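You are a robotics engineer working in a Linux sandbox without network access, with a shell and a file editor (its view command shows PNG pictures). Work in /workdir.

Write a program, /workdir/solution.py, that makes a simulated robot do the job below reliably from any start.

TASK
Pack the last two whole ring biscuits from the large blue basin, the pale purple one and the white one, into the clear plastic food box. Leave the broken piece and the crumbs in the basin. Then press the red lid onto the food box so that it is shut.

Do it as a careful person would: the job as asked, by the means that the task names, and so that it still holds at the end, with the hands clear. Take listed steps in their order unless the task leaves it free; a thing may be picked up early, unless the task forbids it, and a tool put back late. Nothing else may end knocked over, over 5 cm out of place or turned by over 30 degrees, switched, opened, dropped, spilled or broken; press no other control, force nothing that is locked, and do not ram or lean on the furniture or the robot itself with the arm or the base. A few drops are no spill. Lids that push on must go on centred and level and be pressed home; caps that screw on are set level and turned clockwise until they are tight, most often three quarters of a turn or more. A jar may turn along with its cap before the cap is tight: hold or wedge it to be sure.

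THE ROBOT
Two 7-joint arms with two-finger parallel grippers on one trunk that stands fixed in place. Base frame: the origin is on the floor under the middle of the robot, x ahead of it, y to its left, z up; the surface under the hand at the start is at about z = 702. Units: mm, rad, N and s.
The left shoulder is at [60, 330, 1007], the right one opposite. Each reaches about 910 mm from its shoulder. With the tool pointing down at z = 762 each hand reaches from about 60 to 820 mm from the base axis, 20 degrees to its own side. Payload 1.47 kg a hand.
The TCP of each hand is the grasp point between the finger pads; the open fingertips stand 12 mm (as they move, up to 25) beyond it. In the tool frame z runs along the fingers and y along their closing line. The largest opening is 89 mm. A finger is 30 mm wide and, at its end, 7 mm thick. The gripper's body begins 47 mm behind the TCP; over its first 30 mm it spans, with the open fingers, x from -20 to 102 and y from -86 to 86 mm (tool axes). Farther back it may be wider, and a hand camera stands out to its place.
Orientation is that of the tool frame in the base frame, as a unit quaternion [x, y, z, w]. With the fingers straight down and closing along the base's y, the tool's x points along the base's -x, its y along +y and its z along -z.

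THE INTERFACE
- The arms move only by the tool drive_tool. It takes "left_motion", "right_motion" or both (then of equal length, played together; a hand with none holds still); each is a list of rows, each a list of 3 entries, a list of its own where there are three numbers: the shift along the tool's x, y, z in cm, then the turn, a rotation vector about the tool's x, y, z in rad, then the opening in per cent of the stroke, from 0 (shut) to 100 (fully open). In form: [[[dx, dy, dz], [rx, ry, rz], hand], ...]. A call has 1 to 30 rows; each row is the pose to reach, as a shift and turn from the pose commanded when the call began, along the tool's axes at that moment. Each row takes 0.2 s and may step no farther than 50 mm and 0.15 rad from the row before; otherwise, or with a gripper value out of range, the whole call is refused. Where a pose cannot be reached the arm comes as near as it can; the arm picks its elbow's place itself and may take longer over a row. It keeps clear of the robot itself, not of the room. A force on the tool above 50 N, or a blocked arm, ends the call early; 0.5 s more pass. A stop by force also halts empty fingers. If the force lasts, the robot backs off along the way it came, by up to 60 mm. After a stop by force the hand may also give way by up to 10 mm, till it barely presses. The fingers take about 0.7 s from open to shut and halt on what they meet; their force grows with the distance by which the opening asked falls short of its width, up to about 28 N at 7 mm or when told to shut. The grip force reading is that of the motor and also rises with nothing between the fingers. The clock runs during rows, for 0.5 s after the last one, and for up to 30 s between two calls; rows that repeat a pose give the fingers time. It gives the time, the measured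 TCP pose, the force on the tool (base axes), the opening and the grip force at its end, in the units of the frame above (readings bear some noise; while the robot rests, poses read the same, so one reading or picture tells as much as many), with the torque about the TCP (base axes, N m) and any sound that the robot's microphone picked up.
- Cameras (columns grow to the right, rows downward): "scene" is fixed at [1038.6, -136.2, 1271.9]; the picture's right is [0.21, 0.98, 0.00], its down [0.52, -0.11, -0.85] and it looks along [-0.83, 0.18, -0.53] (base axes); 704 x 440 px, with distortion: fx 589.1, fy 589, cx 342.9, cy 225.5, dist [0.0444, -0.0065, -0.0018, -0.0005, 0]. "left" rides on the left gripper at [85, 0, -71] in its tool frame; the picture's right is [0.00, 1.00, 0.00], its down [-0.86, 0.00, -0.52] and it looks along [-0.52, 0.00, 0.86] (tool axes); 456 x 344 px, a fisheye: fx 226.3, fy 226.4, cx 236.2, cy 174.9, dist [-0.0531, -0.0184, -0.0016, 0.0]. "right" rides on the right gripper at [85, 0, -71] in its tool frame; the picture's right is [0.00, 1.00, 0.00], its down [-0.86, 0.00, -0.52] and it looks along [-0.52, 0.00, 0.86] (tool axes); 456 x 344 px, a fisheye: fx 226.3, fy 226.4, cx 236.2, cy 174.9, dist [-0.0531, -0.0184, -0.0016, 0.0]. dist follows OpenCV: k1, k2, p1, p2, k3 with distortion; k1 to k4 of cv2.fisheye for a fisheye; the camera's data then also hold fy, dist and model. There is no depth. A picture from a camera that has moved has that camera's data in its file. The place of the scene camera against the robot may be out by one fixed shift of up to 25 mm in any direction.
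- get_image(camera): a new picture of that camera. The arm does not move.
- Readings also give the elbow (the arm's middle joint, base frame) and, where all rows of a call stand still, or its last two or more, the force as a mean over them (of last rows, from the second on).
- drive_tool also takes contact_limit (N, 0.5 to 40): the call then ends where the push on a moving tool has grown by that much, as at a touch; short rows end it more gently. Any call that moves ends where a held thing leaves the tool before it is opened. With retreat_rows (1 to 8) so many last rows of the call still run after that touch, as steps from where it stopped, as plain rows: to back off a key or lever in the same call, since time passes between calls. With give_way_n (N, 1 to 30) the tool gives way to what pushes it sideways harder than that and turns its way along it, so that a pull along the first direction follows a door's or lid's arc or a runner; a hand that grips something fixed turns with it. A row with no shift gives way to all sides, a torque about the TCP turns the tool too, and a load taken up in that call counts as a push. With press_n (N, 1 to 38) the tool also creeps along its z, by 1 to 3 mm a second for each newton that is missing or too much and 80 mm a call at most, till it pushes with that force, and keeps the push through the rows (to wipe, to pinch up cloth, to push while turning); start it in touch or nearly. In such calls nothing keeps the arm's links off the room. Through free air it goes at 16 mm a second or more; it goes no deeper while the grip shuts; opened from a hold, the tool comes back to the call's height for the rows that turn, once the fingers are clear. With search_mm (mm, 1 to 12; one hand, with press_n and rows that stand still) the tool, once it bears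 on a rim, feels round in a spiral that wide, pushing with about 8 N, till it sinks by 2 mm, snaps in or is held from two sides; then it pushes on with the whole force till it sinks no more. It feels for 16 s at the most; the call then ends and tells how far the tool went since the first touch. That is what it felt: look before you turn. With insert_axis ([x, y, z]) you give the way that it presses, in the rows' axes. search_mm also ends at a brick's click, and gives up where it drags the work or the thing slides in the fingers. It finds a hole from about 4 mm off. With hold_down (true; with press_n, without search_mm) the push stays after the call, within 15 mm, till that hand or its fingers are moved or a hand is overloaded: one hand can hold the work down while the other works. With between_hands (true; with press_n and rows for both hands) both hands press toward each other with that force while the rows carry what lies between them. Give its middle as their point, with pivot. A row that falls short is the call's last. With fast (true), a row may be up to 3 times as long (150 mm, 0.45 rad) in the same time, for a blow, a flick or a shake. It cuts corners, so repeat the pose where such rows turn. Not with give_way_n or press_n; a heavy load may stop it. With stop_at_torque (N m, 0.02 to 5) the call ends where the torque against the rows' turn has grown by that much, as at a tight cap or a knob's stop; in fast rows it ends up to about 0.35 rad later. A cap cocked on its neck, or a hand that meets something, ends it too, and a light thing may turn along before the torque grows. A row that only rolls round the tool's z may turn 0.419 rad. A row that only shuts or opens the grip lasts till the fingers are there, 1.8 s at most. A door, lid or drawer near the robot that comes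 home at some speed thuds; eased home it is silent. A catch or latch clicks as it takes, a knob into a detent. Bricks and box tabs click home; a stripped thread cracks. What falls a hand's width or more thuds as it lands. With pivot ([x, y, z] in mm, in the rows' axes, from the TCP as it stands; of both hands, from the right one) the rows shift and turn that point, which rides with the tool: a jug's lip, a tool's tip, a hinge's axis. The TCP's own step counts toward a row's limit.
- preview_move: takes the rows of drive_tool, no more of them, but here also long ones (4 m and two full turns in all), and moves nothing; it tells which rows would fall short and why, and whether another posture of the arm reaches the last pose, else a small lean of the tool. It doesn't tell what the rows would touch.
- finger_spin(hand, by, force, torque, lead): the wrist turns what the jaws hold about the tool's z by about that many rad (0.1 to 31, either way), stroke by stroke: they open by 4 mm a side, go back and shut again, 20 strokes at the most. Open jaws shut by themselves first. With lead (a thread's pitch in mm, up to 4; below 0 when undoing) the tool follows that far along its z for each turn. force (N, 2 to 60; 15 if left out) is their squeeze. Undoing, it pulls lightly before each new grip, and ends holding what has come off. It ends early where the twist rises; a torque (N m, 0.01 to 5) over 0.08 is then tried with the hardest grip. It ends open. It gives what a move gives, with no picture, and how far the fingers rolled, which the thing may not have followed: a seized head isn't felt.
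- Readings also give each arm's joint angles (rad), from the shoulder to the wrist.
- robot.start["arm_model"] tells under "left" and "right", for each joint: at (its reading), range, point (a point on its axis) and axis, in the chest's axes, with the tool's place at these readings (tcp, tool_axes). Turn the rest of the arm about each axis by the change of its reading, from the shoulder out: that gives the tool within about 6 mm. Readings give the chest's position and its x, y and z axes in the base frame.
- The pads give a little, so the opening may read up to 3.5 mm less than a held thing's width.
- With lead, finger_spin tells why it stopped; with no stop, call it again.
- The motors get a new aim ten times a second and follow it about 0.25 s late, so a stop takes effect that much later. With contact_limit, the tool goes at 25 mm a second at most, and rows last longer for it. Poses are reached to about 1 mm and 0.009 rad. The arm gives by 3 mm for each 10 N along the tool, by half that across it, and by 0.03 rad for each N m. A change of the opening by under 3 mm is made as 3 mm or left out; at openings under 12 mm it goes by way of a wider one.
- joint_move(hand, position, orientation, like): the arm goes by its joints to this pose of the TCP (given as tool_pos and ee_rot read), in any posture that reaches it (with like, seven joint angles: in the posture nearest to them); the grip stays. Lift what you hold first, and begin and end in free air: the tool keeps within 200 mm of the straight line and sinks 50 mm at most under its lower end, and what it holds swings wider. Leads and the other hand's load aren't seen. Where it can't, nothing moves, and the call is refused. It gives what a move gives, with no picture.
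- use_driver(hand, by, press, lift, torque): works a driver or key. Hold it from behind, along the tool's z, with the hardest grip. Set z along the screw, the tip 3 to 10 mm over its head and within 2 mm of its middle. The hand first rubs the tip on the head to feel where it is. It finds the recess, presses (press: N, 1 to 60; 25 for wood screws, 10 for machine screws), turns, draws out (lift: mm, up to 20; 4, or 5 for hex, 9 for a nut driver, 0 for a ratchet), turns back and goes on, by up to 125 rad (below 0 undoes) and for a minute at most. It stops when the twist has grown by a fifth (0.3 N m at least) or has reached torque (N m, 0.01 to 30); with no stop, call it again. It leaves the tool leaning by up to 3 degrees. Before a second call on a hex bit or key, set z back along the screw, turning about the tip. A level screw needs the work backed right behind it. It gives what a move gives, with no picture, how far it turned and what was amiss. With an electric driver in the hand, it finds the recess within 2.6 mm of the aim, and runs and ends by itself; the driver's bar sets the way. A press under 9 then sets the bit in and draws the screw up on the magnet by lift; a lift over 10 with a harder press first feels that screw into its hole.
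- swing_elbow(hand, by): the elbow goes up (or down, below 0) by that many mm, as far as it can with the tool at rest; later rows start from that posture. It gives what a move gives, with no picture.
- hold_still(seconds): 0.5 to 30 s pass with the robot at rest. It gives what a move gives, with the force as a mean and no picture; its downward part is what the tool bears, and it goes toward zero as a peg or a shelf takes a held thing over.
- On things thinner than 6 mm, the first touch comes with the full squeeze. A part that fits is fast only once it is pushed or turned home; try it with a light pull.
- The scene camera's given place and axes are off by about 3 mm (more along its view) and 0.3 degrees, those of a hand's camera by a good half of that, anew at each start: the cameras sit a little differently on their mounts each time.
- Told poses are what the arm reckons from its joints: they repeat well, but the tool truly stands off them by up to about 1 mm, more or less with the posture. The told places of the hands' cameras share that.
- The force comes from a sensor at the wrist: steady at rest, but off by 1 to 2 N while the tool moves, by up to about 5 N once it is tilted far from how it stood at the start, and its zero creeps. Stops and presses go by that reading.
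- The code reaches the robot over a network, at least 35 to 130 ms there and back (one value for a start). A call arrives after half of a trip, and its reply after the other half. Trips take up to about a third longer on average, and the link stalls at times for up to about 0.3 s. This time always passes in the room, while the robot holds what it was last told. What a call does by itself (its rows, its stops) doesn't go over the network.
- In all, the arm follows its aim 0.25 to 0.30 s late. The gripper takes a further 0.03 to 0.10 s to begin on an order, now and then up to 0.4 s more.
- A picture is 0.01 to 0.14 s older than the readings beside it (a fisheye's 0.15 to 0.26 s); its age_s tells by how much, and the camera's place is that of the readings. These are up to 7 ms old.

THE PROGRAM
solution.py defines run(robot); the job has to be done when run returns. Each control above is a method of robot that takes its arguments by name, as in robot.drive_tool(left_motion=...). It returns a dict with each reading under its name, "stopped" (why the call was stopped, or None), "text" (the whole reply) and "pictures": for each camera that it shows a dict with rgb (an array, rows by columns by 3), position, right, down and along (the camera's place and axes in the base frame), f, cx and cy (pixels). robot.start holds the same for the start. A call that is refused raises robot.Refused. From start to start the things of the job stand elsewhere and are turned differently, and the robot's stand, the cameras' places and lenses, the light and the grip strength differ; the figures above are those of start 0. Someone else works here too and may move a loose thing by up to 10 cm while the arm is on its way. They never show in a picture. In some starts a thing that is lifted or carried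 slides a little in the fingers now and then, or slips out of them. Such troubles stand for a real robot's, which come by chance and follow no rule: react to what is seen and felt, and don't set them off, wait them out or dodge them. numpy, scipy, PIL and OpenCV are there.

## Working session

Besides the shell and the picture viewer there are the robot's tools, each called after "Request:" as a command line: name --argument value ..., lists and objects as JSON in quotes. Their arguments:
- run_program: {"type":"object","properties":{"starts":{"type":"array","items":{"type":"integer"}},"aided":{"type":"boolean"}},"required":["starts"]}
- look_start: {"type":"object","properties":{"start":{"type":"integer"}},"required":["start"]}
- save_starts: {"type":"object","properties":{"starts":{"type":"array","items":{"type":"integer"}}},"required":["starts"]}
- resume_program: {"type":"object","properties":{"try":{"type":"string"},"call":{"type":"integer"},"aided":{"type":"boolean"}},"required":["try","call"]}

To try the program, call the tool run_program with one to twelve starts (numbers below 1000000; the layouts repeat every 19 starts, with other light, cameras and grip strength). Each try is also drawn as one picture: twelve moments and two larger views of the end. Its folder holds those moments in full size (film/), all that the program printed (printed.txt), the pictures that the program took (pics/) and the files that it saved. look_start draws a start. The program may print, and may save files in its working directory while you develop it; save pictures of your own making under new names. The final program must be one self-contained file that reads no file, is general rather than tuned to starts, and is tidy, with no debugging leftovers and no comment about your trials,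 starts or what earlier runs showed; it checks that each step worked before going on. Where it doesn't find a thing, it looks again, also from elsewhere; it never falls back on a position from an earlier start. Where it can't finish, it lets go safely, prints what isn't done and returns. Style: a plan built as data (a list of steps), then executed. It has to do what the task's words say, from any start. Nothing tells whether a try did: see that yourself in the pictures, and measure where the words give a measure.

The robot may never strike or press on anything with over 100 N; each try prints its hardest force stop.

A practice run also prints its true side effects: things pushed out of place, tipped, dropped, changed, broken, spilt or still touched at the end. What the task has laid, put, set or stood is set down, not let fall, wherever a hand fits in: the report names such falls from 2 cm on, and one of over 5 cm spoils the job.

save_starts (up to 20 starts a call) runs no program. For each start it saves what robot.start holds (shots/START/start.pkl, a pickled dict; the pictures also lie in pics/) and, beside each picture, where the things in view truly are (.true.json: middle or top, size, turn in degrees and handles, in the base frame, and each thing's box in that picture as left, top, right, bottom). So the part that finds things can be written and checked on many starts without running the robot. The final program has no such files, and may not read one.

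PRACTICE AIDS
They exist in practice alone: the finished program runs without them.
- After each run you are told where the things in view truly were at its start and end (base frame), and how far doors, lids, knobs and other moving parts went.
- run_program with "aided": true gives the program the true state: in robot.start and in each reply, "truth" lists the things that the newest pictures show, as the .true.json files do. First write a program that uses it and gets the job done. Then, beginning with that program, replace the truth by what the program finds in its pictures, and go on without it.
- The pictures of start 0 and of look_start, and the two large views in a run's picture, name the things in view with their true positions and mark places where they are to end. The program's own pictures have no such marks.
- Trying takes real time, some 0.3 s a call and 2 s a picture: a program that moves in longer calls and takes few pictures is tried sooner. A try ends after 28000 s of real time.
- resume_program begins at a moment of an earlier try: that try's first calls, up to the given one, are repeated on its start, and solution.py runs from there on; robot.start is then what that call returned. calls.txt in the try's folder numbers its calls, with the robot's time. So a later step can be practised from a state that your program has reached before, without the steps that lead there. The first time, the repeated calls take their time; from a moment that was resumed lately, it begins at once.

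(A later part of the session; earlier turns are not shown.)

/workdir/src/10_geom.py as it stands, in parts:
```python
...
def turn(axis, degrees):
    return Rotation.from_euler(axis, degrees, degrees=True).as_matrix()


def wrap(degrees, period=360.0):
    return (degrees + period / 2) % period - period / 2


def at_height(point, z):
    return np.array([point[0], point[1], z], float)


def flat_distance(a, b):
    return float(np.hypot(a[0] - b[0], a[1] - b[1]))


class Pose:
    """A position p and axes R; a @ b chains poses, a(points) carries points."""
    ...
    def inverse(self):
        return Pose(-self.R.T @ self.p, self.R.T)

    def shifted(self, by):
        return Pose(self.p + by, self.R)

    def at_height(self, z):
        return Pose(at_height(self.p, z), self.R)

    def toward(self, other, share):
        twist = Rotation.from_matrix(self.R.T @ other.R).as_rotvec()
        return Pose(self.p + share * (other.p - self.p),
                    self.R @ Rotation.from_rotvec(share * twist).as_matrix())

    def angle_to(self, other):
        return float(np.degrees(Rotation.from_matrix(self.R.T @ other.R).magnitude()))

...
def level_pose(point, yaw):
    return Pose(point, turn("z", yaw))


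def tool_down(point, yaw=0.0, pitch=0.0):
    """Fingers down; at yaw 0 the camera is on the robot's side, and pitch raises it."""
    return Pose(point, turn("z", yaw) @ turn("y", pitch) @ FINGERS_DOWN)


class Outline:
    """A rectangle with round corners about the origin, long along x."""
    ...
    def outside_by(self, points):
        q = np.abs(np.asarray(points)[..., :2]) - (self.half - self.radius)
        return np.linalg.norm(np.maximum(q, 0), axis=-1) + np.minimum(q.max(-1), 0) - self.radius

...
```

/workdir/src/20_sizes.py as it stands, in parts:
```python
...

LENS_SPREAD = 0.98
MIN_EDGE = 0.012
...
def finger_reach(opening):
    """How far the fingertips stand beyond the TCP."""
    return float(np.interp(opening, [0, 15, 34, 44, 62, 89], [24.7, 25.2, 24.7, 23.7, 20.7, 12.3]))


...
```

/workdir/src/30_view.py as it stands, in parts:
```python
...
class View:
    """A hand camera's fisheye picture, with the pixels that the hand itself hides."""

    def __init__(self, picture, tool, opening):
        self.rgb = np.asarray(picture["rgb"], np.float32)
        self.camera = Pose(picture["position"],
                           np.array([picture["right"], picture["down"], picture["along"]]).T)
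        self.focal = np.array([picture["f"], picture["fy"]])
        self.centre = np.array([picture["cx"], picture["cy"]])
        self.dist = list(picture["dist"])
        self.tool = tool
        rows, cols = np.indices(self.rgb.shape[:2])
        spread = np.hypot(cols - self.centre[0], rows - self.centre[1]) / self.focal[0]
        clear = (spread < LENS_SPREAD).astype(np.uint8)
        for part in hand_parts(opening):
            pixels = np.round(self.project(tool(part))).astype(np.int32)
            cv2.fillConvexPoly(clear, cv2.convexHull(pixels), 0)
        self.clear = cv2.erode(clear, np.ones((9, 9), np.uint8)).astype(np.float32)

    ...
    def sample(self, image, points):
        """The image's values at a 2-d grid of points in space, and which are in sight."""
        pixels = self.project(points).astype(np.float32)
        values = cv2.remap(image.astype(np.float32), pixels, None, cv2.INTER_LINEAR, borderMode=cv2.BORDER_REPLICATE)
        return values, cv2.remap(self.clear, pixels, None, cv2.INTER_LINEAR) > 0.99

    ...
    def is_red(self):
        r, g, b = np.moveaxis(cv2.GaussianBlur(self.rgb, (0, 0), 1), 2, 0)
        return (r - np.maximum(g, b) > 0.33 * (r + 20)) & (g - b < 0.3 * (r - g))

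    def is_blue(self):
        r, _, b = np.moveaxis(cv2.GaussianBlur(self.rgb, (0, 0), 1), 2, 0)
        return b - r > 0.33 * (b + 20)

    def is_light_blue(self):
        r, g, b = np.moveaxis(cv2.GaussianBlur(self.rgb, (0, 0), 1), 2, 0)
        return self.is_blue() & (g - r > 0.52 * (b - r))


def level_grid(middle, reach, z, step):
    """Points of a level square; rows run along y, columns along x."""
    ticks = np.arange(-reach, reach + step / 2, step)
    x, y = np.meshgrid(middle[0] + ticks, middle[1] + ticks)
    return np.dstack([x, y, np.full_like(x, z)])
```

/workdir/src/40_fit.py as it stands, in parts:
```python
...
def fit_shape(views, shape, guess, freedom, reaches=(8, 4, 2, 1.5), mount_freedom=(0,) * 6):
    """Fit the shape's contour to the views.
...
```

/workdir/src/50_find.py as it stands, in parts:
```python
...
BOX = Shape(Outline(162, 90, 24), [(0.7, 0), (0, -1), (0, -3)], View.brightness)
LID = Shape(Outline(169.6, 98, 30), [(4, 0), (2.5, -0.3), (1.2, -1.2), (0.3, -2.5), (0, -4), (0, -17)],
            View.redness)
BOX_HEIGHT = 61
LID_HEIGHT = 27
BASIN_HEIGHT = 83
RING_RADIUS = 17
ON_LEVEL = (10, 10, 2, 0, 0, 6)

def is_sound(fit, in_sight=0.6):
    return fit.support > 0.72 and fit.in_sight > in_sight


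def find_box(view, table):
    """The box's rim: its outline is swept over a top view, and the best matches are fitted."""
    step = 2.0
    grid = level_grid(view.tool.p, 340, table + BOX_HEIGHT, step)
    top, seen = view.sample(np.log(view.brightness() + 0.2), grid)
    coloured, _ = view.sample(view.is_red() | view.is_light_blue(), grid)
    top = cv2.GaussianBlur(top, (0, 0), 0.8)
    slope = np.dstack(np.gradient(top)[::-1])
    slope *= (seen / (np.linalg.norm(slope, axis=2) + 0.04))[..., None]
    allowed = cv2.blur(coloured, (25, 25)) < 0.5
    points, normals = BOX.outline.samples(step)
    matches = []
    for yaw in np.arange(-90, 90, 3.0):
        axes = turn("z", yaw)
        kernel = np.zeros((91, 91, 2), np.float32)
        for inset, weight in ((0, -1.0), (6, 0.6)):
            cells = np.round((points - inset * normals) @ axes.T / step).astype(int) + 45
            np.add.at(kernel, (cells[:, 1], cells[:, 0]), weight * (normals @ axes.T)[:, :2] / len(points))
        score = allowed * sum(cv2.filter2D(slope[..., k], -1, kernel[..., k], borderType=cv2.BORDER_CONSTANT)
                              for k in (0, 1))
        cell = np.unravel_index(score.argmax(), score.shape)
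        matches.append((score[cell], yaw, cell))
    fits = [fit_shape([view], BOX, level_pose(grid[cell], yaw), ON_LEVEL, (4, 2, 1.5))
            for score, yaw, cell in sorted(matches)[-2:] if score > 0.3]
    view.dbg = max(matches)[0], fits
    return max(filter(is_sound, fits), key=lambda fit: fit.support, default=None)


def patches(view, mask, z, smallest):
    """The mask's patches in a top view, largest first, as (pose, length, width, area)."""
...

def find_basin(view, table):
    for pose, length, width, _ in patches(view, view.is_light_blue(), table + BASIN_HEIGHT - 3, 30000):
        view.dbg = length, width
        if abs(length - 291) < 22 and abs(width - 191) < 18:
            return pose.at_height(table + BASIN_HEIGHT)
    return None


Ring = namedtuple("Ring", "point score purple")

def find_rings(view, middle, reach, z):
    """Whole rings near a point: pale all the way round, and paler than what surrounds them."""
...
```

View /workdir/dev/a.jpg

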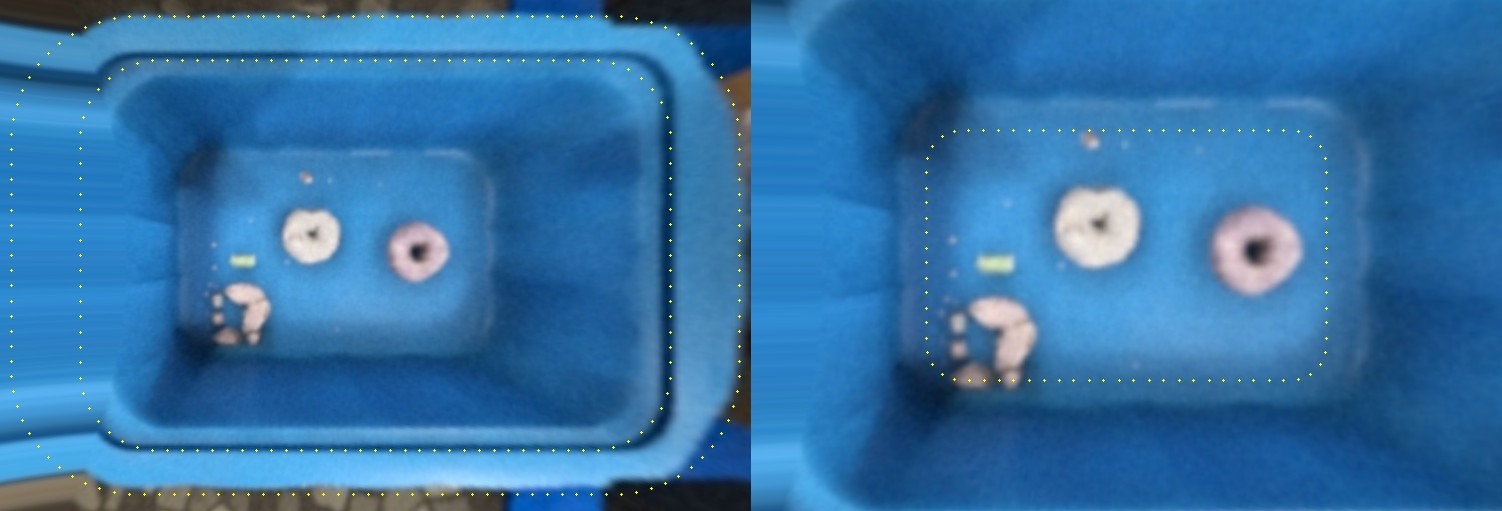

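```bash
cd /workdir; python3 - <<'E'
p='/workdir/src/30_view.py'; s=open(p).read()
s=s.replace("""        r, g, b = np.moveaxis(cv2.GaussianBlur(self.rgb, (0, 0), 1), 2, 0)
        return self.is_blue() & (g - r > 0.52 * (b - r))""","""        r, g, b = np.moveaxis(cv2.GaussianBlur(self.rgb, (0, 0), 1), 2, 0)
        return (b - r > 0.3 * (b + 20)) & (g > green_share * b)""").replace("def is_light_blue(self)","def is_light_blue(self, green_share=0.56)")
a=s.index("    def is_blue"); b=s.index("    def is_light_blue"); s=s[:a]+s[b:]
s=s.replace("def __init__(self, picture, tool, opening):","def __init__(self, picture, tool, opening, mount=Pose()):")
s=s.replace("""        self.camera = Pose(picture["position"],
                           np.array([picture["right"], picture["down"], picture["along"]]).T)
""","""        axes = np.array([picture["right"], picture["down"], picture["along"]], float).T
        self.camera = Pose(picture["position"], Rotation.from_matrix(axes).as_matrix()) @ mount
""")
open(p,'w').write(s)
p='/workdir/src/50_find.py'; s=open(p).read()
s=s.replace("BOX_HEIGHT = 61\nLID_HEIGHT = 27\nBASIN_HEIGHT = 83\n","""BASIN = Outline(291, 191, 40)
BASIN_FLOOR = Outline(178, 116, 14)
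TABLE = 702
BOX_TOP = TABLE + 61
BASIN_TOP = TABLE + 83
LID_HEIGHT = 27
LID_ON_BOX = BOX_TOP + 8.3
PANEL_DEPTH = 4
""").replace("def find_box(view, table)","def find_box(view)").replace("table + BOX_HEIGHT","BOX_TOP").replace("    view.dbg = max(matches)[0], fits\n","").replace("score > 0.3]","score > 0.5]")
a=s.index("def find_basin"); b=s.index("Ring = named")
s=s[:a]+'''def find_basin(view):
    for green_share in (0.56, 0.6, 0.52, 0.64):
        for pose, length, width, _ in patches(view, view.is_light_blue(green_share), BASIN_TOP - 2, 30000):
            if np.all(np.abs([length, width] - 2 * BASIN.half) < 20):
                return pose.at_height(BASIN_TOP)
    return None


def spot_lid(view):
    """A rough, level pose of the nearest red patch that could be the lid."""
    likely = [pose for pose, length, width, area in patches(view, view.is_red(), TABLE + LID_HEIGHT, 5000)
              if 110 < length < 300 and width > 50 and area > 0.65 * length * width]
    return min(likely, key=lambda pose: flat_distance(pose.p, view.tool.p), default=None)


def fit_lid(views, rough):
    """The lid's full pose: flat on the table if that fits, else the best of other heights and leans."""
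    fits = []
    for z, axis, lean in LID_GUESSES:
        ray = rough.p - views[0].camera.p
        guess = Pose(rough.p + ray * (z - rough.p[2]) / ray[2], rough.R @ turn(axis, lean))
        fits.append(fit_shape(views, LID, guess, (15, 15, 15, 10, 10, 10), (14, 8, 4, 2, 1.5)))
        if fits[-1].support > 0.88:
            break
    return max(fits, key=lambda fit: fit.support)


'''+s[b:]
s=s.replace("ON_LEVEL = ","""LID_GUESSES = [(TABLE + LID_HEIGHT, "x", 0), (LID_ON_BOX, "x", 0)] + [
    (z, axis, lean) for z in (BOX_TOP - 5, BOX_TOP + 20) for lean in (25, -25, 50, -50) for axis in "xy"]
ON_LEVEL = """)
open(p,'w').write(s)
E
sed -i 's/^MIN_RING_SCORE = .*/MIN_RING_SCORE = 0.2/' src/20_sizes.py
cat > src/60_hand.py <<'E'
# ---------------------------------------------------------------- moving a hand

class Trouble(Exception):
    """A step has not worked."""


class Link:
    """Calls the robot, and keeps its newest readings and what it has heard."""

    def __init__(self, robot):
        self.robot = robot
        self.readings = robot.start
        self.heard = []

    def call(self, control, **arguments):
        try:
            reply = getattr(self.robot, control)(**arguments)
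        except self.robot.Refused as refusal:
            raise Trouble(f"{control} was refused: {refusal}") from refusal
        if "left_tool_pos" in reply:
            self.readings = reply
        if reply.get("heard"):
            self.heard.append(str(reply["heard"]))
        dbg_call(control, arguments, reply)  #D
        return reply


class Hand:
    STROKE = 88.8
    SAFE_HEIGHT = BASIN_TOP + 45

    def __init__(self, link, side):
        self.link = link
        self.side = side
        self.sign = 1 if side == "left" else -1
        self.shoulder = np.array(link.readings["arm_model"][side]["point"][0], float)
        self.asked = self.STROKE
        self.mount = Pose()

    def reading(self, name):
        return self.link.readings[f"{self.side}_{name}"]

    @property
    def pose(self):
        return Pose(self.reading("tool_pos"), Rotation.from_quat(self.reading("ee_rot")).as_matrix())

    def holds(self):
        return self.reading("width") > max(self.asked, 1.0) and self.reading("grip_force") > 1.2

    def bearing(self, point):
        return float(np.degrees(np.arctan2(point[1] - self.shoulder[1], point[0] - self.shoulder[0])))

    def wrist(self, pose):
        """How far the last joint is wound at this pose; its stops are near 0 and 360."""
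        m = pose.R @ FINGERS_DOWN
        yaw = np.degrees(np.arctan2(m[1, 0] - m[0, 1], m[0, 0] + m[1, 1]))
        return (self.sign * (yaw - self.bearing(pose.p)) + 10) % 360 - 10

    def yaw_for(self, point, wrist):
        return self.bearing(point) + self.sign * wrist

    def can_turn_to(self, pose):
        return 25 < self.wrist(pose) < 325

    def path(self, goal, pace, start=None):
        """Eased poses to the goal, turning the way that keeps off the wrist's stops."""
        start = start or self.pose
        swing = self.yaw_for(goal.p, self.wrist(goal)) - self.yaw_for(start.p, self.wrist(start))
        unswung = Pose(goal.p, turn("z", -swing) @ goal.R)
        angle = np.hypot(swing, start.angle_to(unswung))
        count = int(1.3 * max(np.linalg.norm(goal.p - start.p) / pace, angle / 7.5)) + 1
        ticks = (np.arange(count) + 0.5) / count
        speed = np.minimum(0.2, np.minimum(ticks, 1 - ticks))
        poses = []
        for share in np.cumsum(speed) / speed.sum():
            between = start.toward(unswung, share)
            poses.append(Pose(between.p, turn("z", share * swing) @ between.R))
        return poses

    def drive(self, steps, **options):
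        """One call; steps are poses relative to the tool. Returns why it stopped, if it did."""
        opening = float(np.clip(100 * self.asked / self.STROKE, 0, 100))
        rows = [[(s.p / 10).tolist(), Rotation.from_matrix(s.R).as_rotvec().tolist(), opening] for s in steps]
        return self.link.call("drive_tool", **{f"{self.side}_motion": rows}, **options)["stopped"]

    def follow(self, poses, **options):
        while poses:
            start = self.pose
            count = next((k for k, pose in enumerate(poses[:30]) if k and start.angle_to(pose) > 165), 30)
            stopped = self.drive([start.inverse() @ pose for pose in poses[:count]], **options)
            if stopped:
                return stopped
            poses = poses[count:]
        return None

    def go_through(self, poses, **options):
        stopped = self.follow(poses + poses[-1:], **options)
        if stopped:
            raise Trouble(stopped)
        if np.linalg.norm(self.pose.p - poses[-1].p) > 6 or self.pose.angle_to(poses[-1]) > 3:
            raise Trouble(f"the {self.side} hand fell short of {poses[-1].p.round()}")

    def move(self, goal, pace=35, **options):
        self.go_through(self.path(goal, pace), **options)

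    def rise(self):
        if self.pose.p[2] < self.SAFE_HEIGHT - 3:
            self.move(self.pose.at_height(self.SAFE_HEIGHT), pace=20)

    def travel(self, goal):
        """Go up, across above the things on the table, and down."""
        self.rise()
        self.move(goal.at_height(max(goal.p[2], self.SAFE_HEIGHT)))
        if goal.p[2] < self.SAFE_HEIGHT:
            self.move(goal, pace=5, contact_limit=6)

    def touch(self, goal, force=2.0):
        """Creep toward the goal; True if something was met on the way."""
        start = self.pose
        count = int(np.linalg.norm(goal.p - start.p) / 0.9) + 1
        poses = [start.toward(goal, (k + 1) / count) for k in range(count)]
        return bool(self.follow(poses, contact_limit=force))

    def set_opening(self, opening):
        self.asked = opening
        self.drive([Pose()] * 2)

    def look(self):
        self.link.call("hold_still", seconds=0.5)
        picture = self.link.call("get_image", camera=self.side)["pictures"][self.side]
        dbg_pic(self, picture)  #D
        return View(picture, self.pose, max(self.reading("width"), 0), self.mount)

    def viewpoint(self, point, distance, wrist):
        """The tool's pose that shows a point from that far above, clear of the fingers."""
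        tool = tool_down(point, self.yaw_for(point, wrist))
        return tool @ Pose(np.array([0.33 * distance, 0, -distance]) - CAMERA_SEAT)

    def look_at(self, point, distance, wrist=None):
        wrist = np.clip(self.wrist(self.pose) if wrist is None else wrist, 35, 315)
        self.travel(self.viewpoint(point, distance, wrist))
        return self.look()

    def lookouts(self):
        """High poses that together show this hand's part of the table; the first is its rest."""
        points = [(x, self.sign * y, TABLE + 290) for x, y in LOOKOUTS]
        return [tool_down(point, self.yaw_for(point, 35)) for point in points]

    def rest(self):
        self.travel(self.lookouts()[0])


E
cat >> src/20_sizes.py <<'E'
def hand_hull(opening):
    """Points (tool frame) on the outside of the fingers, the body and the camera."""
    pad, tip = opening / 2, finger_reach(opening)
    sides = [(15, pad + 7, tip), (15, pad + 9, tip - 12), (15, pad + 15, tip - 24), (15, pad + 18, tip - 42),
             (17, pad + 18, tip - 50), (8, pad + 26, tip - 51), (8, pad + 33, tip - 60), (24, 64, -55)]
    points = [(i * x, j * y, z) for x, y, z in sides for i in (-1, 0, 1) for j in (-1, 1)]
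    return np.array(points + [(x, y, -47) for x in (75, 88, 102) for y in (-18, 0, 18)], float)


E
sed -i 's/^LENS_SPREAD = 0.98/CAMERA_SEAT = np.array([85.0, 0.0, -71.0])\nLOOKOUTS = [(430, 370), (470, 200), (460, 50), (580, 260)]\nLENS_SPREAD = 0.98/' src/20_sizes.py
cat > src/70_job.py <<'E'
# ---------------------------------------------------------------- the job

RING_OPENING = 46
PINCH_LEAN = 14
PINCH_OPENING = 27
RIM_WIDTH = 12.8


def pinch_on_lid(side, facing, opening, inner_tip):
    """The tool's pose in the lid's frame, astride the raised rim of a long side.

    The hand leans outward, so that the outer fingertip bears on the skirt while
    the inner one stands on the sunken panel, inner_tip from the lid's middle.
    """
    axes = turn("x", -side * PINCH_LEAN) @ turn("z", facing) @ FINGERS_DOWN
    outward = axes[:, 1] * np.sign(axes[1, 1]) * side
    tip = np.array([0, side * inner_tip, -PANEL_DEPTH])
    return Pose(tip + outward * opening / 2 - axes[:, 2] * finger_reach(opening), axes)


class Job:
    def __init__(self, robot):
        self.link = Link(robot)
        self.left = Hand(self.link, "left")
        self.right = Hand(self.link, "right")
        self.box = self.basin = self.lid = None
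        self.ring_grip = None

    # ---- looking

    def search(self, hand, finder, name):
        """What the finder sees from where the hand is, or else from one of its lookouts."""
        for lookout in [None] + hand.lookouts()[::-1]:
            if lookout:
                hand.travel(lookout)
            found = finder(hand.look())
            if found:
                return found
        raise Trouble(f"the {name} is not in sight")

    def see_box(self, hand, wrist=None):
        """Find the box afresh from close above it, and return that view."""
        for _ in range(3):
            view = hand.look_at(self.box.p, 160, wrist)
            fit = find_box(view)
            if fit and flat_distance(fit.pose.p, self.box.p) < 20:
                self.box = fit.pose
                dbg("box", fit)  #D
                return view
            self.box = (fit or self.search(hand, find_box, "food box")).pose
        raise Trouble("the food box cannot be measured")

    def see_basin(self):
        if self.basin:
            self.left.travel(self.left.viewpoint(self.basin.p, 260, 40))
        self.basin = self.search(self.left, find_basin, "basin")

    def see_lid(self):
        """Find the lid afresh from two sides."""
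        hand = self.right
        for _ in range(3):
            self.lid = self.lid or self.search(hand, spot_lid, "lid")
            first = hand.look_at(self.lid.p, 200)
            rough = spot_lid(first)
            if rough:
                hand.travel(hand.viewpoint(rough.p, 200, hand.wrist(hand.pose)) @ Pose((0, 50, 0)))
                fit = fit_lid([first, hand.look()], rough)
                dbg("lid", fit)  #D
                if is_sound(fit):
                    self.lid = fit.pose
                    return
            self.lid = rough
        raise Trouble("the lid cannot be measured")

    def ground(self, points, margin):
        """The height of the table, basin or box under each point, with these grown by a margin."""
        local = self.basin.inverse()(points)
        wall = np.interp(BASIN_FLOOR.outside_by(local) + margin, [0, 14], [TABLE, BASIN_TOP])
        height = np.where(BASIN.outside_by(local) < margin, wall, TABLE)
        on_box = BOX.outline.outside_by(self.box.inverse()(points)) < margin
        return np.where(on_box, np.maximum(height, BOX_TOP), height)

    def room(self, points):
        """The sideways room that these points have, up to 8 mm; below 0 if they would collide."""
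        free = [m for m in range(-6, 9, 2) if np.all(np.maximum(points[:, 2], TABLE) >= self.ground(points, m))]
        return max(free, default=-20)

    # ---- getting ready

    def ready_arms(self):
        for hand in (self.left, self.right):
            rest = hand.lookouts()[1]
            self.link.call("joint_move", hand=hand.side, position=rest.p.tolist(),
                           orientation=Rotation.from_matrix(rest.R).as_quat().tolist(), like=ELBOW_UP)
            hand.move(rest)

    def survey(self):
        self.see_basin()
        self.lid = self.search(self.right, spot_lid, "lid")
        self.left.rest()
        self.box = self.search(self.right, find_box, "food box").pose

    def calibrate(self, side, wrists):
        """Learn how the camera sits on its hand from views of the box at several turns."""
        hand, other = (self.left, self.right) if side == "left" else (self.right, self.left)
        other.rest()
        views = [self.see_box(hand, wrist) for wrist in wrists]
        fit = fit_shape(views, BOX, self.box.at_height(BOX_TOP), (10, 10, 0, 0, 0, 5),
                        mount_freedom=(2, 2, 2, 0.2, 0.2, 0.2))
        dbg("box", fit)  #D
        if not is_sound(fit):
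            raise Trouble("the views of the box disagree")
        hand.mount = hand.mount @ fit.mount

    # ---- the biscuits

    def is_in_box(self, point):
        return BOX.outline.outside_by(self.box.inverse()(point)) < -15

    def packed_rings(self):
        view = self.see_box(self.left)
        rings = [r for r in find_rings(view, self.box.p, 80, TABLE + 14) if self.is_in_box(r.point)]
        dbg("packed", rings)  #D
        return rings

    def loose_ring(self):
        """A whole ring in the basin, the purple one first, or else one on the table nearby."""
        self.see_basin()
        between = (self.basin.p + self.box.p) / 2
        spots = [self.basin.p, between, between + (90, 0, 0), between - (70, 0, 0),
                 self.box.p + (90, -50, 0), self.box.p + (-30, -80, 0)]
        for spot in spots:
            view = self.left.look_at(at_height(spot, TABLE), 215, 60)
            rings = [r for r in find_rings(view, spot, 130, TABLE + 13) if not self.is_in_box(r.point)]
            dbg("rings", rings)  #D
            if rings:
                return max(rings, key=lambda ring: ring.purple), view
        raise Trouble("no loose ring biscuit is in sight")

    def choose_ring_grip(self, ring, view):
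        """The tool's pose relative to the ring's foot that best clears walls, crumbs and the other ring."""
        foot = at_height(ring.point, TABLE + 3)
        grid = level_grid(foot, 50, TABLE + 8, 2.0)
        pale, _ = view.sample(view.rgb.min(axis=2), grid)
        apart = np.linalg.norm((grid - foot)[..., :2], axis=2)
        clutter = grid[(apart > RING_RADIUS + 4) & (pale > 0.75 * np.median(pale[apart < 13]))]
        hull = hand_hull(RING_OPENING)

        def merit(grip):
            tool = grip.shifted(foot)
            near = np.abs(tool.inverse()(clutter))
            trodden = np.sum((near[:, 0] < 18) & (near[:, 1] < RING_OPENING / 2 + 10))
            return (self.room(tool(hull)) - min(trodden, 15) * 0.4 - (180 - tool.tilt) * 0.25
                    - abs(self.left.wrist(tool) - 90) * 0.008)

        grips = []
        for pitch in (0, 10, 18):
            tip = (1.5 + 12 * np.sin(np.radians(pitch))) * UP
            grips += [tool_down(tip, yaw, pitch) @ Pose((pitch * 0.3, 0, -finger_reach(2 * RING_RADIUS)))
                      for yaw in range(0, 360, 10)]
        grip = max((g for g in grips if self.left.can_turn_to(g.shifted(foot))), key=merit)
        dbg("grip", (merit(grip), self.room(grip.shifted(foot)(hull)), 180 - grip.tilt, self.left.wrist(grip.shifted(foot))))  #D
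        return grip

    def squeeze_ring(self):
        """Close in small steps until the grip is just firm enough."""
        hand = self.left
        opening = 2 * RING_RADIUS - 1.8
        while opening > 2 * RING_RADIUS - 8:
            hand.set_opening(opening)
            force = hand.reading("grip_force")
            dbg("squeeze", (opening, hand.reading("width"), force))  #D
            if force > 3.5:
                return
            hand.set_opening(opening + 5)
            opening -= (5.5 - force) / 4
        hand.set_opening(RING_OPENING)
        raise Trouble("the fingers closed on nothing")

    def pick_ring(self):
        hand = self.left
        ring, view = self.loose_ring()
        self.ring_grip = self.choose_ring_grip(ring, view)
        hand.asked = RING_OPENING
        hand.travel(self.ring_grip.shifted(at_height(ring.point, TABLE + 45)))
        closer = find_rings(hand.look(), ring.point, 14, TABLE + 13)
        dbg("rings", closer)  #D
        if not closer or flat_distance(closer[0].point, ring.point) > 8:
            raise Trouble("the ring is no longer where it was seen")
        grip = self.ring_grip.shifted(at_height(closer[0].point, TABLE + 3))
        hand.move(grip.shifted(16 * UP), pace=5, contact_limit=4)
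        hand.touch(grip.shifted(-8 * UP))
        dbg("floor", hand.pose.p - grip.p)  #D
        if hand.pose.p[2] > grip.p[2] + 2:
            raise Trouble("the fingers stopped above the ring")
        hand.move(hand.pose.shifted(2 * UP))
        self.squeeze_ring()
        hand.rise()

    def place_ring(self, packed):
        """Set the held ring down in the freer half of the box, the jaws along the box."""
        hand = self.left

        def release_pose():
            feet = [at_height(self.box((x, 0, 0)), TABLE + 4) for x in (-23, 23)]
            foot = max(feet, key=lambda f: min([flat_distance(f, self.box(p)) for p in packed], default=f[0]))
            turns = [level_pose(foot, self.box.yaw + yaw - self.ring_grip.yaw) for yaw in (90, 270)]
            return min((t @ self.ring_grip for t in turns if hand.can_turn_to(t @ self.ring_grip)),
                       key=lambda pose: abs(hand.wrist(pose) - hand.wrist(hand.pose)))

        for _ in range(4):
            aim = release_pose()
            hand.travel(aim.at_height(hand.SAFE_HEIGHT))
            found = self.search(hand, find_box, "food box").pose
            self.box = level_pose(found.p, self.box.yaw + wrap(found.yaw - self.box.yaw, 180))
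            dbg("box", self.box)  #D
            if flat_distance(release_pose().p, aim.p) < 10:
                break
        if not hand.holds():
            raise Trouble("the ring slipped from the fingers")
        goal = release_pose()
        hand.travel(goal.shifted(18 * UP))
        touched = hand.touch(goal.shifted(-6 * UP))
        dbg("set", (hand.pose.p - goal.p, hand.reading("grip_force")))  #D
        if not touched:
            raise Trouble("the ring met no floor")
        hand.set_opening(hand.reading("width") + 5)
        hand.rise()

    def pack_ring(self, count):
        """Bring the number of whole rings in the box up to count."""
        hand = self.left
        hand.rise()
        if not hand.holds():
            hand.asked = hand.STROKE
        packed = [self.box.inverse()(ring.point) for ring in self.packed_rings()]
        if len(packed) >= count:
            return
        if not hand.holds():
            self.pick_ring()
        self.place_ring(packed)
        hand.asked = hand.STROKE
        if len(self.packed_rings()) < count:
            raise Trouble("the ring is not seen in the box")

    # ---- the lid

    def choose_pinch(self):
        """The lid's side to pinch, the hand's facing, and the lid's yaw on the box."""
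        hand, hull = self.right, hand_hull(PINCH_OPENING)

        def merit(choice):
            side, facing, yaw = choice
            pinch = pinch_on_lid(side, facing, PINCH_OPENING, 32)
            take, lay = self.lid @ pinch, level_pose(at_height(self.box.p, LID_ON_BOX), yaw) @ pinch
            if not (hand.can_turn_to(take) and hand.can_turn_to(lay)):
                return -np.inf
            return (self.room(take(hull)) + self.room(lay(hull)) - abs(hand.wrist(take) - hand.wrist(lay)) / 45
                    - abs(hand.wrist(take) - 120) / 200 - flat_distance(lay.p, hand.shoulder) / 60
                    - (180 - take.tilt) / 10)

        return max(((side, facing, self.box.yaw + half) for side in (-1, 1) for facing in (0, 180)
                    for half in (0, 180)), key=merit)

    def pinch_lid(self, side, facing):
        hand = self.right
        astride = pinch_on_lid(side, facing, PINCH_OPENING, 32)
        hand.asked = PINCH_OPENING
        hand.travel(self.lid @ astride.shifted(25 * UP))
        fit = fit_shape([hand.look()], LID, self.lid, (8, 8, 1, 1, 1, 4))
        dbg("lid", fit)  #D
        if not is_sound(fit):
            raise Trouble("the lid is no longer where it was seen")
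        self.lid = fit.pose
        hand.move(self.lid @ astride.shifted(7 * UP), pace=5, contact_limit=4)
        hand.touch(self.lid @ astride.shifted(-4 * UP))
        sunk = self.lid.inverse()(hand.pose.p)[2] - astride.p[2]
        closing = pinch_on_lid(side, facing, RIM_WIDTH, 36.5).shifted((sunk + 0.5) * UP)
        hand.asked = RIM_WIDTH + 3
        hand.move(self.lid @ closing, pace=1.5)
        hand.set_opening(0)
        dbg("pinch", (sunk, hand.reading("width"), hand.reading("grip_force")))  #D
        if abs(hand.reading("width") - RIM_WIDTH) > 3:
            raise Trouble("the fingers missed the lid's rim")

    def lid_in_hand(self, expected):
        """The lid's pose in the tool's frame, as the hand's camera sees it now."""
        view = self.right.look()
        fit = fit_shape([view], LID, view.tool @ expected, (5, 5, 5, 5, 5, 5), (12, 8, 4, 2, 1.5))
        dbg("lid", fit)  #D
        if not (self.right.holds() and is_sound(fit, 0.5)):
            raise Trouble("the lid has slipped")
        return view.tool.inverse() @ fit.pose

    def carry_lid(self, held, goal):
        """Take the held lid to the goal, only as high as the things on its way require."""
        hand = self.right
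        underside = held(np.vstack([LID.base, LID.base / 2]) - LID_HEIGHT * UP)
        way = hand.path(goal @ held.inverse(), 15)
        lifts = [np.max(self.ground(pose(underside), 8) - pose(underside)[:, 2]) + 8 for pose in way]
        heights = np.maximum.accumulate([pose.p[2] + lift for pose, lift in zip(way, lifts)])
        poses = [hand.pose]
        for k, pose in enumerate(way):
            z = max(height - 10 * max(ahead - 2, 0) for ahead, height in enumerate(heights[k:]))
            if z > poses[-1].p[2] + 12:
                poses += hand.path(poses[-1].at_height(z), 10, poses[-1])
            poses.append(pose.at_height(z))
        hand.go_through(poses[1:])

    def lay_lid(self):
        hand = self.right
        self.let_go(hand)
        self.left.rest()
        self.see_lid()
        side, facing, yaw = self.choose_pinch()
        pinch = pinch_on_lid(side, facing, RIM_WIDTH, 36.5)
        self.see_box(hand, hand.wrist(level_pose(self.box.p, yaw) @ pinch))
        self.pinch_lid(side, facing)
        seat = level_pose(self.box.p + (LID_ON_BOX - BOX_TOP) * UP, yaw + wrap(self.box.yaw - yaw, 180))
        held = hand.pose.inverse() @ self.lid
        self.lid = None
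        self.carry_lid(held, seat)
        for _ in range(2):
            held = self.lid_in_hand(held)
            hand.move(seat.shifted(23 * UP) @ held.inverse(), pace=4, contact_limit=4)
        dbg("aim", seat.inverse() @ hand.pose @ held)  #D
        hand.touch(seat.shifted(-3 * UP) @ held.inverse())
        dbg("down", seat.inverse() @ hand.pose @ held)  #D
        dbg("down", seat.inverse() @ hand.pose @ self.lid_in_hand(held))  #D
        hand.set_opening(RIM_WIDTH + 8)
        hand.rise()
        self.lid = seat

    def press_lid(self):
        hand = self.right
        hand.asked = hand.STROKE
        self.see_lid()
        hand.asked = 0
        panel = self.lid((0, 0, finger_reach(0) - PANEL_DEPTH))
        above = min((tool_down(panel, self.lid.yaw + half) for half in (0, 180)),
                    key=lambda pose: abs(hand.wrist(pose) - 175))
        hand.travel(above.shifted(8 * UP))
        hand.touch(above.shifted(-12 * UP))
        dbg("touch", hand.pose.p)  #D
        self.link.heard.clear()
        hand.drive([Pose()] * 12, press_n=22)
        dbg("pressed", hand.pose.p)  #D
        hand.drive([Pose((0, 0, -4 * k)) for k in range(1, 6)])
        if not any("snap" in sound for sound in self.link.heard):
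            raise Trouble("the lid did not snap")

    # ---- ending

    def let_go(self, hand):
        """Set down whatever the hand holds, where it is, and lift the hand clear."""
        if hand.holds():
            hand.touch(hand.pose.at_height(TABLE + 20))
            hand.set_opening(hand.reading("width") + 6)
        hand.rise()
        hand.asked = hand.STROKE

    def withdraw(self):
        for hand in (self.left, self.right):
            self.let_go(hand)
            hand.rest()


E
sed -i 's/^LENS_SPREAD = 0.98/ELBOW_UP = [0.8, -0.3, -0.5, 2.1, -0.15, 1.25, -2.5]\nLENS_SPREAD = 0.98/' src/20_sizes.py
cat > src/90_plan.py <<'E'
Step = namedtuple("Step", "aim action arguments tries")

PLAN = [
    Step("bring the arms into their working posture", Job.ready_arms, {}, 2),
    Step("find the basin, the lid and the box", Job.survey, {}, 2),
    Step("calibrate the right camera", Job.calibrate, {"side": "right", "wrists": (45, 120, 195)}, 3),
    Step("calibrate the left camera", Job.calibrate, {"side": "left", "wrists": (195, 120, 45)}, 3),
    Step("pack the first ring biscuit", Job.pack_ring, {"count": 1}, 4),
    Step("pack the second ring biscuit", Job.pack_ring, {"count": 2}, 4),
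    Step("lay the lid on the box", Job.lay_lid, {}, 3),
    Step("press the lid shut", Job.press_lid, {}, 1),
    Step("take the hands away", Job.withdraw, {}, 3),
]


def attempt(job, step):
    for _ in range(step.tries):
        try:
            dbg("STEP", (step.aim, job.link.readings["time_s"]))  #D
            step.action(job, **step.arguments)
            return True
        except Trouble as trouble:
            print(f"Trying to {step.aim}: {trouble}")
    return False


def run(robot):
    job = Job(robot)
    for number, step in enumerate(PLAN):
        if not attempt(job, step):
            attempt(job, PLAN[-1])
            print("Not done: " + "; ".join(s.aim for s in PLAN[number:-1] or [step]))
            return
    print("Done: both ring biscuits are in the food box, and its lid has snapped shut.")
E
cat > dev/dbg.py <<'E'


import pickle
_D = dict(n=0, truth=None, log=open("log.txt", "w"))
def _w(*a):
    print(_D["n"], *a, file=_D["log"], flush=True)
def dbg_call(control, arguments, reply):
    _D["n"] += 1
    if control == "get_image": _D["truth"] = reply.get("truth")
    if reply.get("heard"): _w("HEARD", reply["heard"])
    if reply.get("stopped") and "changed by as much" not in reply["stopped"]: _w("STOP", reply["stopped"][:90])
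def dbg_pic(hand, picture):
    pickle.dump(dict(pic=picture, truth=_D["truth"], mount=(hand.mount.p, hand.mount.R), st={k: v for k, v in hand.link.readings.items() if k not in ("pictures", "truth")}), open(f"v{_D['n']:03d}.pkl", "wb"))
def _f(a, n=1): return "[" + " ".join(f"{x:.{n}f}" for x in np.ravel(a)) + "]"
def dbg(tag, x):
    tr = [t for t in _D["truth"] or [] if t["name"] == {"box": "food box", "lid": "lid", "rings": "ring biscuit", "packed": "ring biscuit"}.get(tag)]
    tr = " ".join(f"| T {_f(t['centre'], 0)} {t['yaw']:.0f} t{t['tilt']}" for t in tr)
    if isinstance(x, Fit):
        m = f"mount {_f(x.mount.p)} {_f(Rotation.from_matrix(x.mount.R).as_rotvec(degrees=True), 2)}" if x.mount.p.any() else ""
        _w(tag, _f(x.pose.p), f"yaw {x.pose.yaw:.1f} tilt {x.pose.tilt:.1f} s{x.support:.2f} v{x.in_sight:.2f}", m, tr)
    elif isinstance(x, Pose): _w(tag, _f(x.p), f"yaw {x.yaw:.1f} tilt {x.tilt:.1f}", tr)
    elif tag in ("rings", "packed"): _w(tag, *[f"{_f(r.point[:2])} s{r.score:.2f} p{r.purple:.2f}" for r in x], tr)
    elif isinstance(x, tuple): _w(tag, *[a if isinstance(a, str) else _f(a) for a in x])
    else: _w(tag, x if isinstance(x, str) else _f(x))
E
cat > dev/build.sh <<'E'
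#!/bin/bash
cd /workdir
if [ "$1" = final ]; then cat src/*.py | grep -v '#D$' > solution.py; else cat src/*.py dev/dbg.py $1 > solution.py; fi
python3 -m py_compile solution.py && wc -l solution.py
E
chmod +x dev/build.sh; dev/build.sh
```

```text
1009 solution.py
```

Request:
run_program --starts '[6]' --aided true

```text
start 6: the program ran to its end; ended at 228 s after 129 calls; force stops 0; side effects: none; picture: runs/010_start6/film.png
truly, at the start (base frame, mm): ring biscuit middle [595.0, 260.0, 712.0], turned -90.0 degrees; food box middle [432.0, 98.0, 732.0], turned -6.0 degrees; ring biscuit middle [535.0, 250.0, 711.0], turned -90.0 degrees; large serving basin middle [550.0, 260.0, 743.0], turned -90.0 degrees; icing crumb middle [486.0, 310.0, 708.0], turned -92.0 degrees; icing crumb middle [502.0, 310.0, 708.0], turned -93.0 degrees; broken biscuit middle [498.0, 292.0, 709.0], turned -92.0 degrees; icing crumb middle [495.0, 265.0, 707.0], turned -92.0 degrees; lid middle [550.0, -130.0, 720.0], turned -90.0 degrees; taped biscuit carton middle [856.0, 261.0, 822.0], turned -88.0 degrees
truly, at the end (base frame, mm): ring biscuit middle [456.0, 95.0, 713.0], turned -25.0 degrees; food box middle [432.0, 98.0, 732.0], turned -6.0 degrees; ring biscuit middle [408.0, 97.0, 712.0], turned -85.0 degrees; large serving basin middle [550.0, 260.0, 743.0], turned -90.0 degrees; icing crumb middle [486.0, 310.0, 708.0], turned -92.0 degrees; icing crumb middle [502.0, 310.0, 708.0], turned -93.0 degrees; broken biscuit middle [498.0, 292.0, 709.0], turned -92.0 degrees; icing crumb middle [495.0, 265.0, 707.0], turned -92.0 degrees; lid middle [432.0, 97.0, 763.0], turned -6.0 degrees; tongs middle [526.0, -640.0, 717.0], turned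 2.0 degrees
Trying to press the lid shut: the right hand fell short of [467. 146. 858.]
Not done: press the lid shut
```

```bash
cd /workdir; cat $(ls -d runs/*_start6 | tail -1)/log.txt
```

```text
0 STEP bring the arms into their working posture [0.0]
4 STEP find the basin, the lid and the box [10.3]
11 STEP calibrate the right camera [16.1]
15 box [429.4 98.2 761.4] yaw -6.2 tilt 0.0 s0.89 v1.00  | T [432 98 732] -6 t0
18 box [431.6 101.5 761.8] yaw -6.3 tilt 0.0 s0.96 v1.00  | T [432 98 732] -6 t0
21 box [435.8 100.1 761.9] yaw -6.2 tilt 0.0 s0.87 v1.00  | T [432 98 732] -6 t0
21 box [432.8 98.4 763.0] yaw -6.2 tilt 0.0 s0.92 v1.00 mount [-0.1 2.9 0.4] [-0.19 0.01 0.01] | T [432 98 732] -6 t0
21 STEP calibrate the left camera [33.3]
25 box [430.4 99.4 758.8] yaw -6.0 tilt 0.0 s0.96 v1.00  | T [432 98 732] -6 t0
28 box [432.6 99.0 759.4] yaw -6.0 tilt 0.0 s0.99 v1.00  | T [432 98 732] -6 t0
31 box [432.7 97.3 759.1] yaw -6.4 tilt 0.0 s0.95 v1.00  | T [432 98 732] -6 t0
31 box [431.3 98.0 763.0] yaw -6.1 tilt 0.0 s0.96 v1.00 mount [0.7 0.8 -4.0] [-0.08 0.12 0.05] | T [432 98 732] -6 t0
31 STEP pack the first ring biscuit [56.0]
34 box [431.3 98.0 763.2] yaw -6.4 tilt 0.0 s0.94 v1.00  | T [432 98 732] -6 t0
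34 packed | T [595 260 712] -90 t0 | T [535 250 711] -90 t0
40 rings [534.0 251.0] s0.68 p1.00 [595.9 259.8] s0.47 p1.08 | T [595 260 712] -90 t0 | T [535 250 711] -90 t0
40 grip [7.5] [8.0] [0.0] [27.5]
44 rings [596.1 259.9] s0.51 p1.08 | T [595 260 712] -90 t0 | T [535 250 711] -90 t0
46 floor [-0.2 -0.4 -3.1]
48 squeeze [32.2] [33.2] [2.4]
50 squeeze [31.4] [33.2] [3.8]
54 box [431.5 98.5 762.8] yaw -6.3 tilt 0.0 | T [432 98 732] -6 t0
57 set [-0.4 0.2 -1.2] [3.7]
62 box [431.4 98.2 763.1] yaw -6.1 tilt 0.0 s0.94 v1.00  | T [432 98 732] -6 t0
62 packed [455.0 96.7] s0.30 p1.07 | T [455 95 713] -25 t0 | T [535 250 711] -90 t0
62 STEP pack the second ring biscuit [111.9]
65 box [431.3 98.0 763.1] yaw -6.1 tilt 0.0 s0.96 v1.00  | T [432 98 732] -6 t0
65 packed [454.9 96.6] s0.31 p1.07 | T [455 95 713] -25 t0 | T [535 250 711] -90 t0
71 rings [533.7 251.2] s0.67 p1.00 | T [455 95 713] -25 t0 | T [535 250 711] -90 t0
71 grip [5.5] [8.0] [10.0] [89.3]
75 rings [533.9 252.0] s0.60 p1.00 | T [455 95 713] -25 t0 | T [535 250 711] -90 t0
77 floor [0.4 0.5 -3.3]
79 squeeze [32.2] [32.8] [1.6]
81 squeeze [31.2] [32.8] [4.6]
85 box [431.5 98.5 762.8] yaw -6.2 tilt 0.0 | T [432 98 732] -6 t0
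88 set [-0.4 -0.2 -1.4] [4.8]
93 box [431.4 98.1 762.9] yaw -6.1 tilt 0.0 s0.99 v1.00  | T [432 98 732] -6 t0
93 packed [407.7 99.6] s0.39 p0.99 [456.5 96.0] s0.33 p1.07 | T [456 95 713] -25 t0 | T [409 98 712] -85 t0
93 STEP lay the lid on the box [166.1]
100 lid [550.5 -129.5 731.2] yaw -90.2 tilt 0.9 s1.00 v1.00  | T [550 -130 720] -90 t0
103 box [432.4 98.3 762.6] yaw -6.2 tilt 0.0 s0.90 v1.00  | T [432 98 732] -6 t0
107 lid [550.8 -129.0 731.0] yaw -90.1 tilt 0.7 s0.98 v0.85  | T [550 -130 720] -90 t0
111 pinch [-2.6] [12.8] [28.0]
114 lid [434.9 98.1 798.2] yaw -6.3 tilt 0.6 s1.00 v0.71  | T [435 97 788] -6 t1
117 lid [432.7 98.1 794.6] yaw -6.4 tilt 0.3 s0.99 v0.71  | T [432 97 784] -6 t1
118 aim [0.5 0.5 23.1] yaw -0.2 tilt 0.2 
119 down [-0.2 -0.4 2.0] yaw 0.3 tilt 0.2 
121 lid [432.4 98.0 773.5] yaw -5.9 tilt 0.2 s1.00 v0.70  | T [432 97 763] -6 t0
121 down [-0.0 -0.4 2.6] yaw 0.3 tilt 0.2 
123 STEP press the lid shut [218.3]
127 STEP take the hands away [222.1]
```

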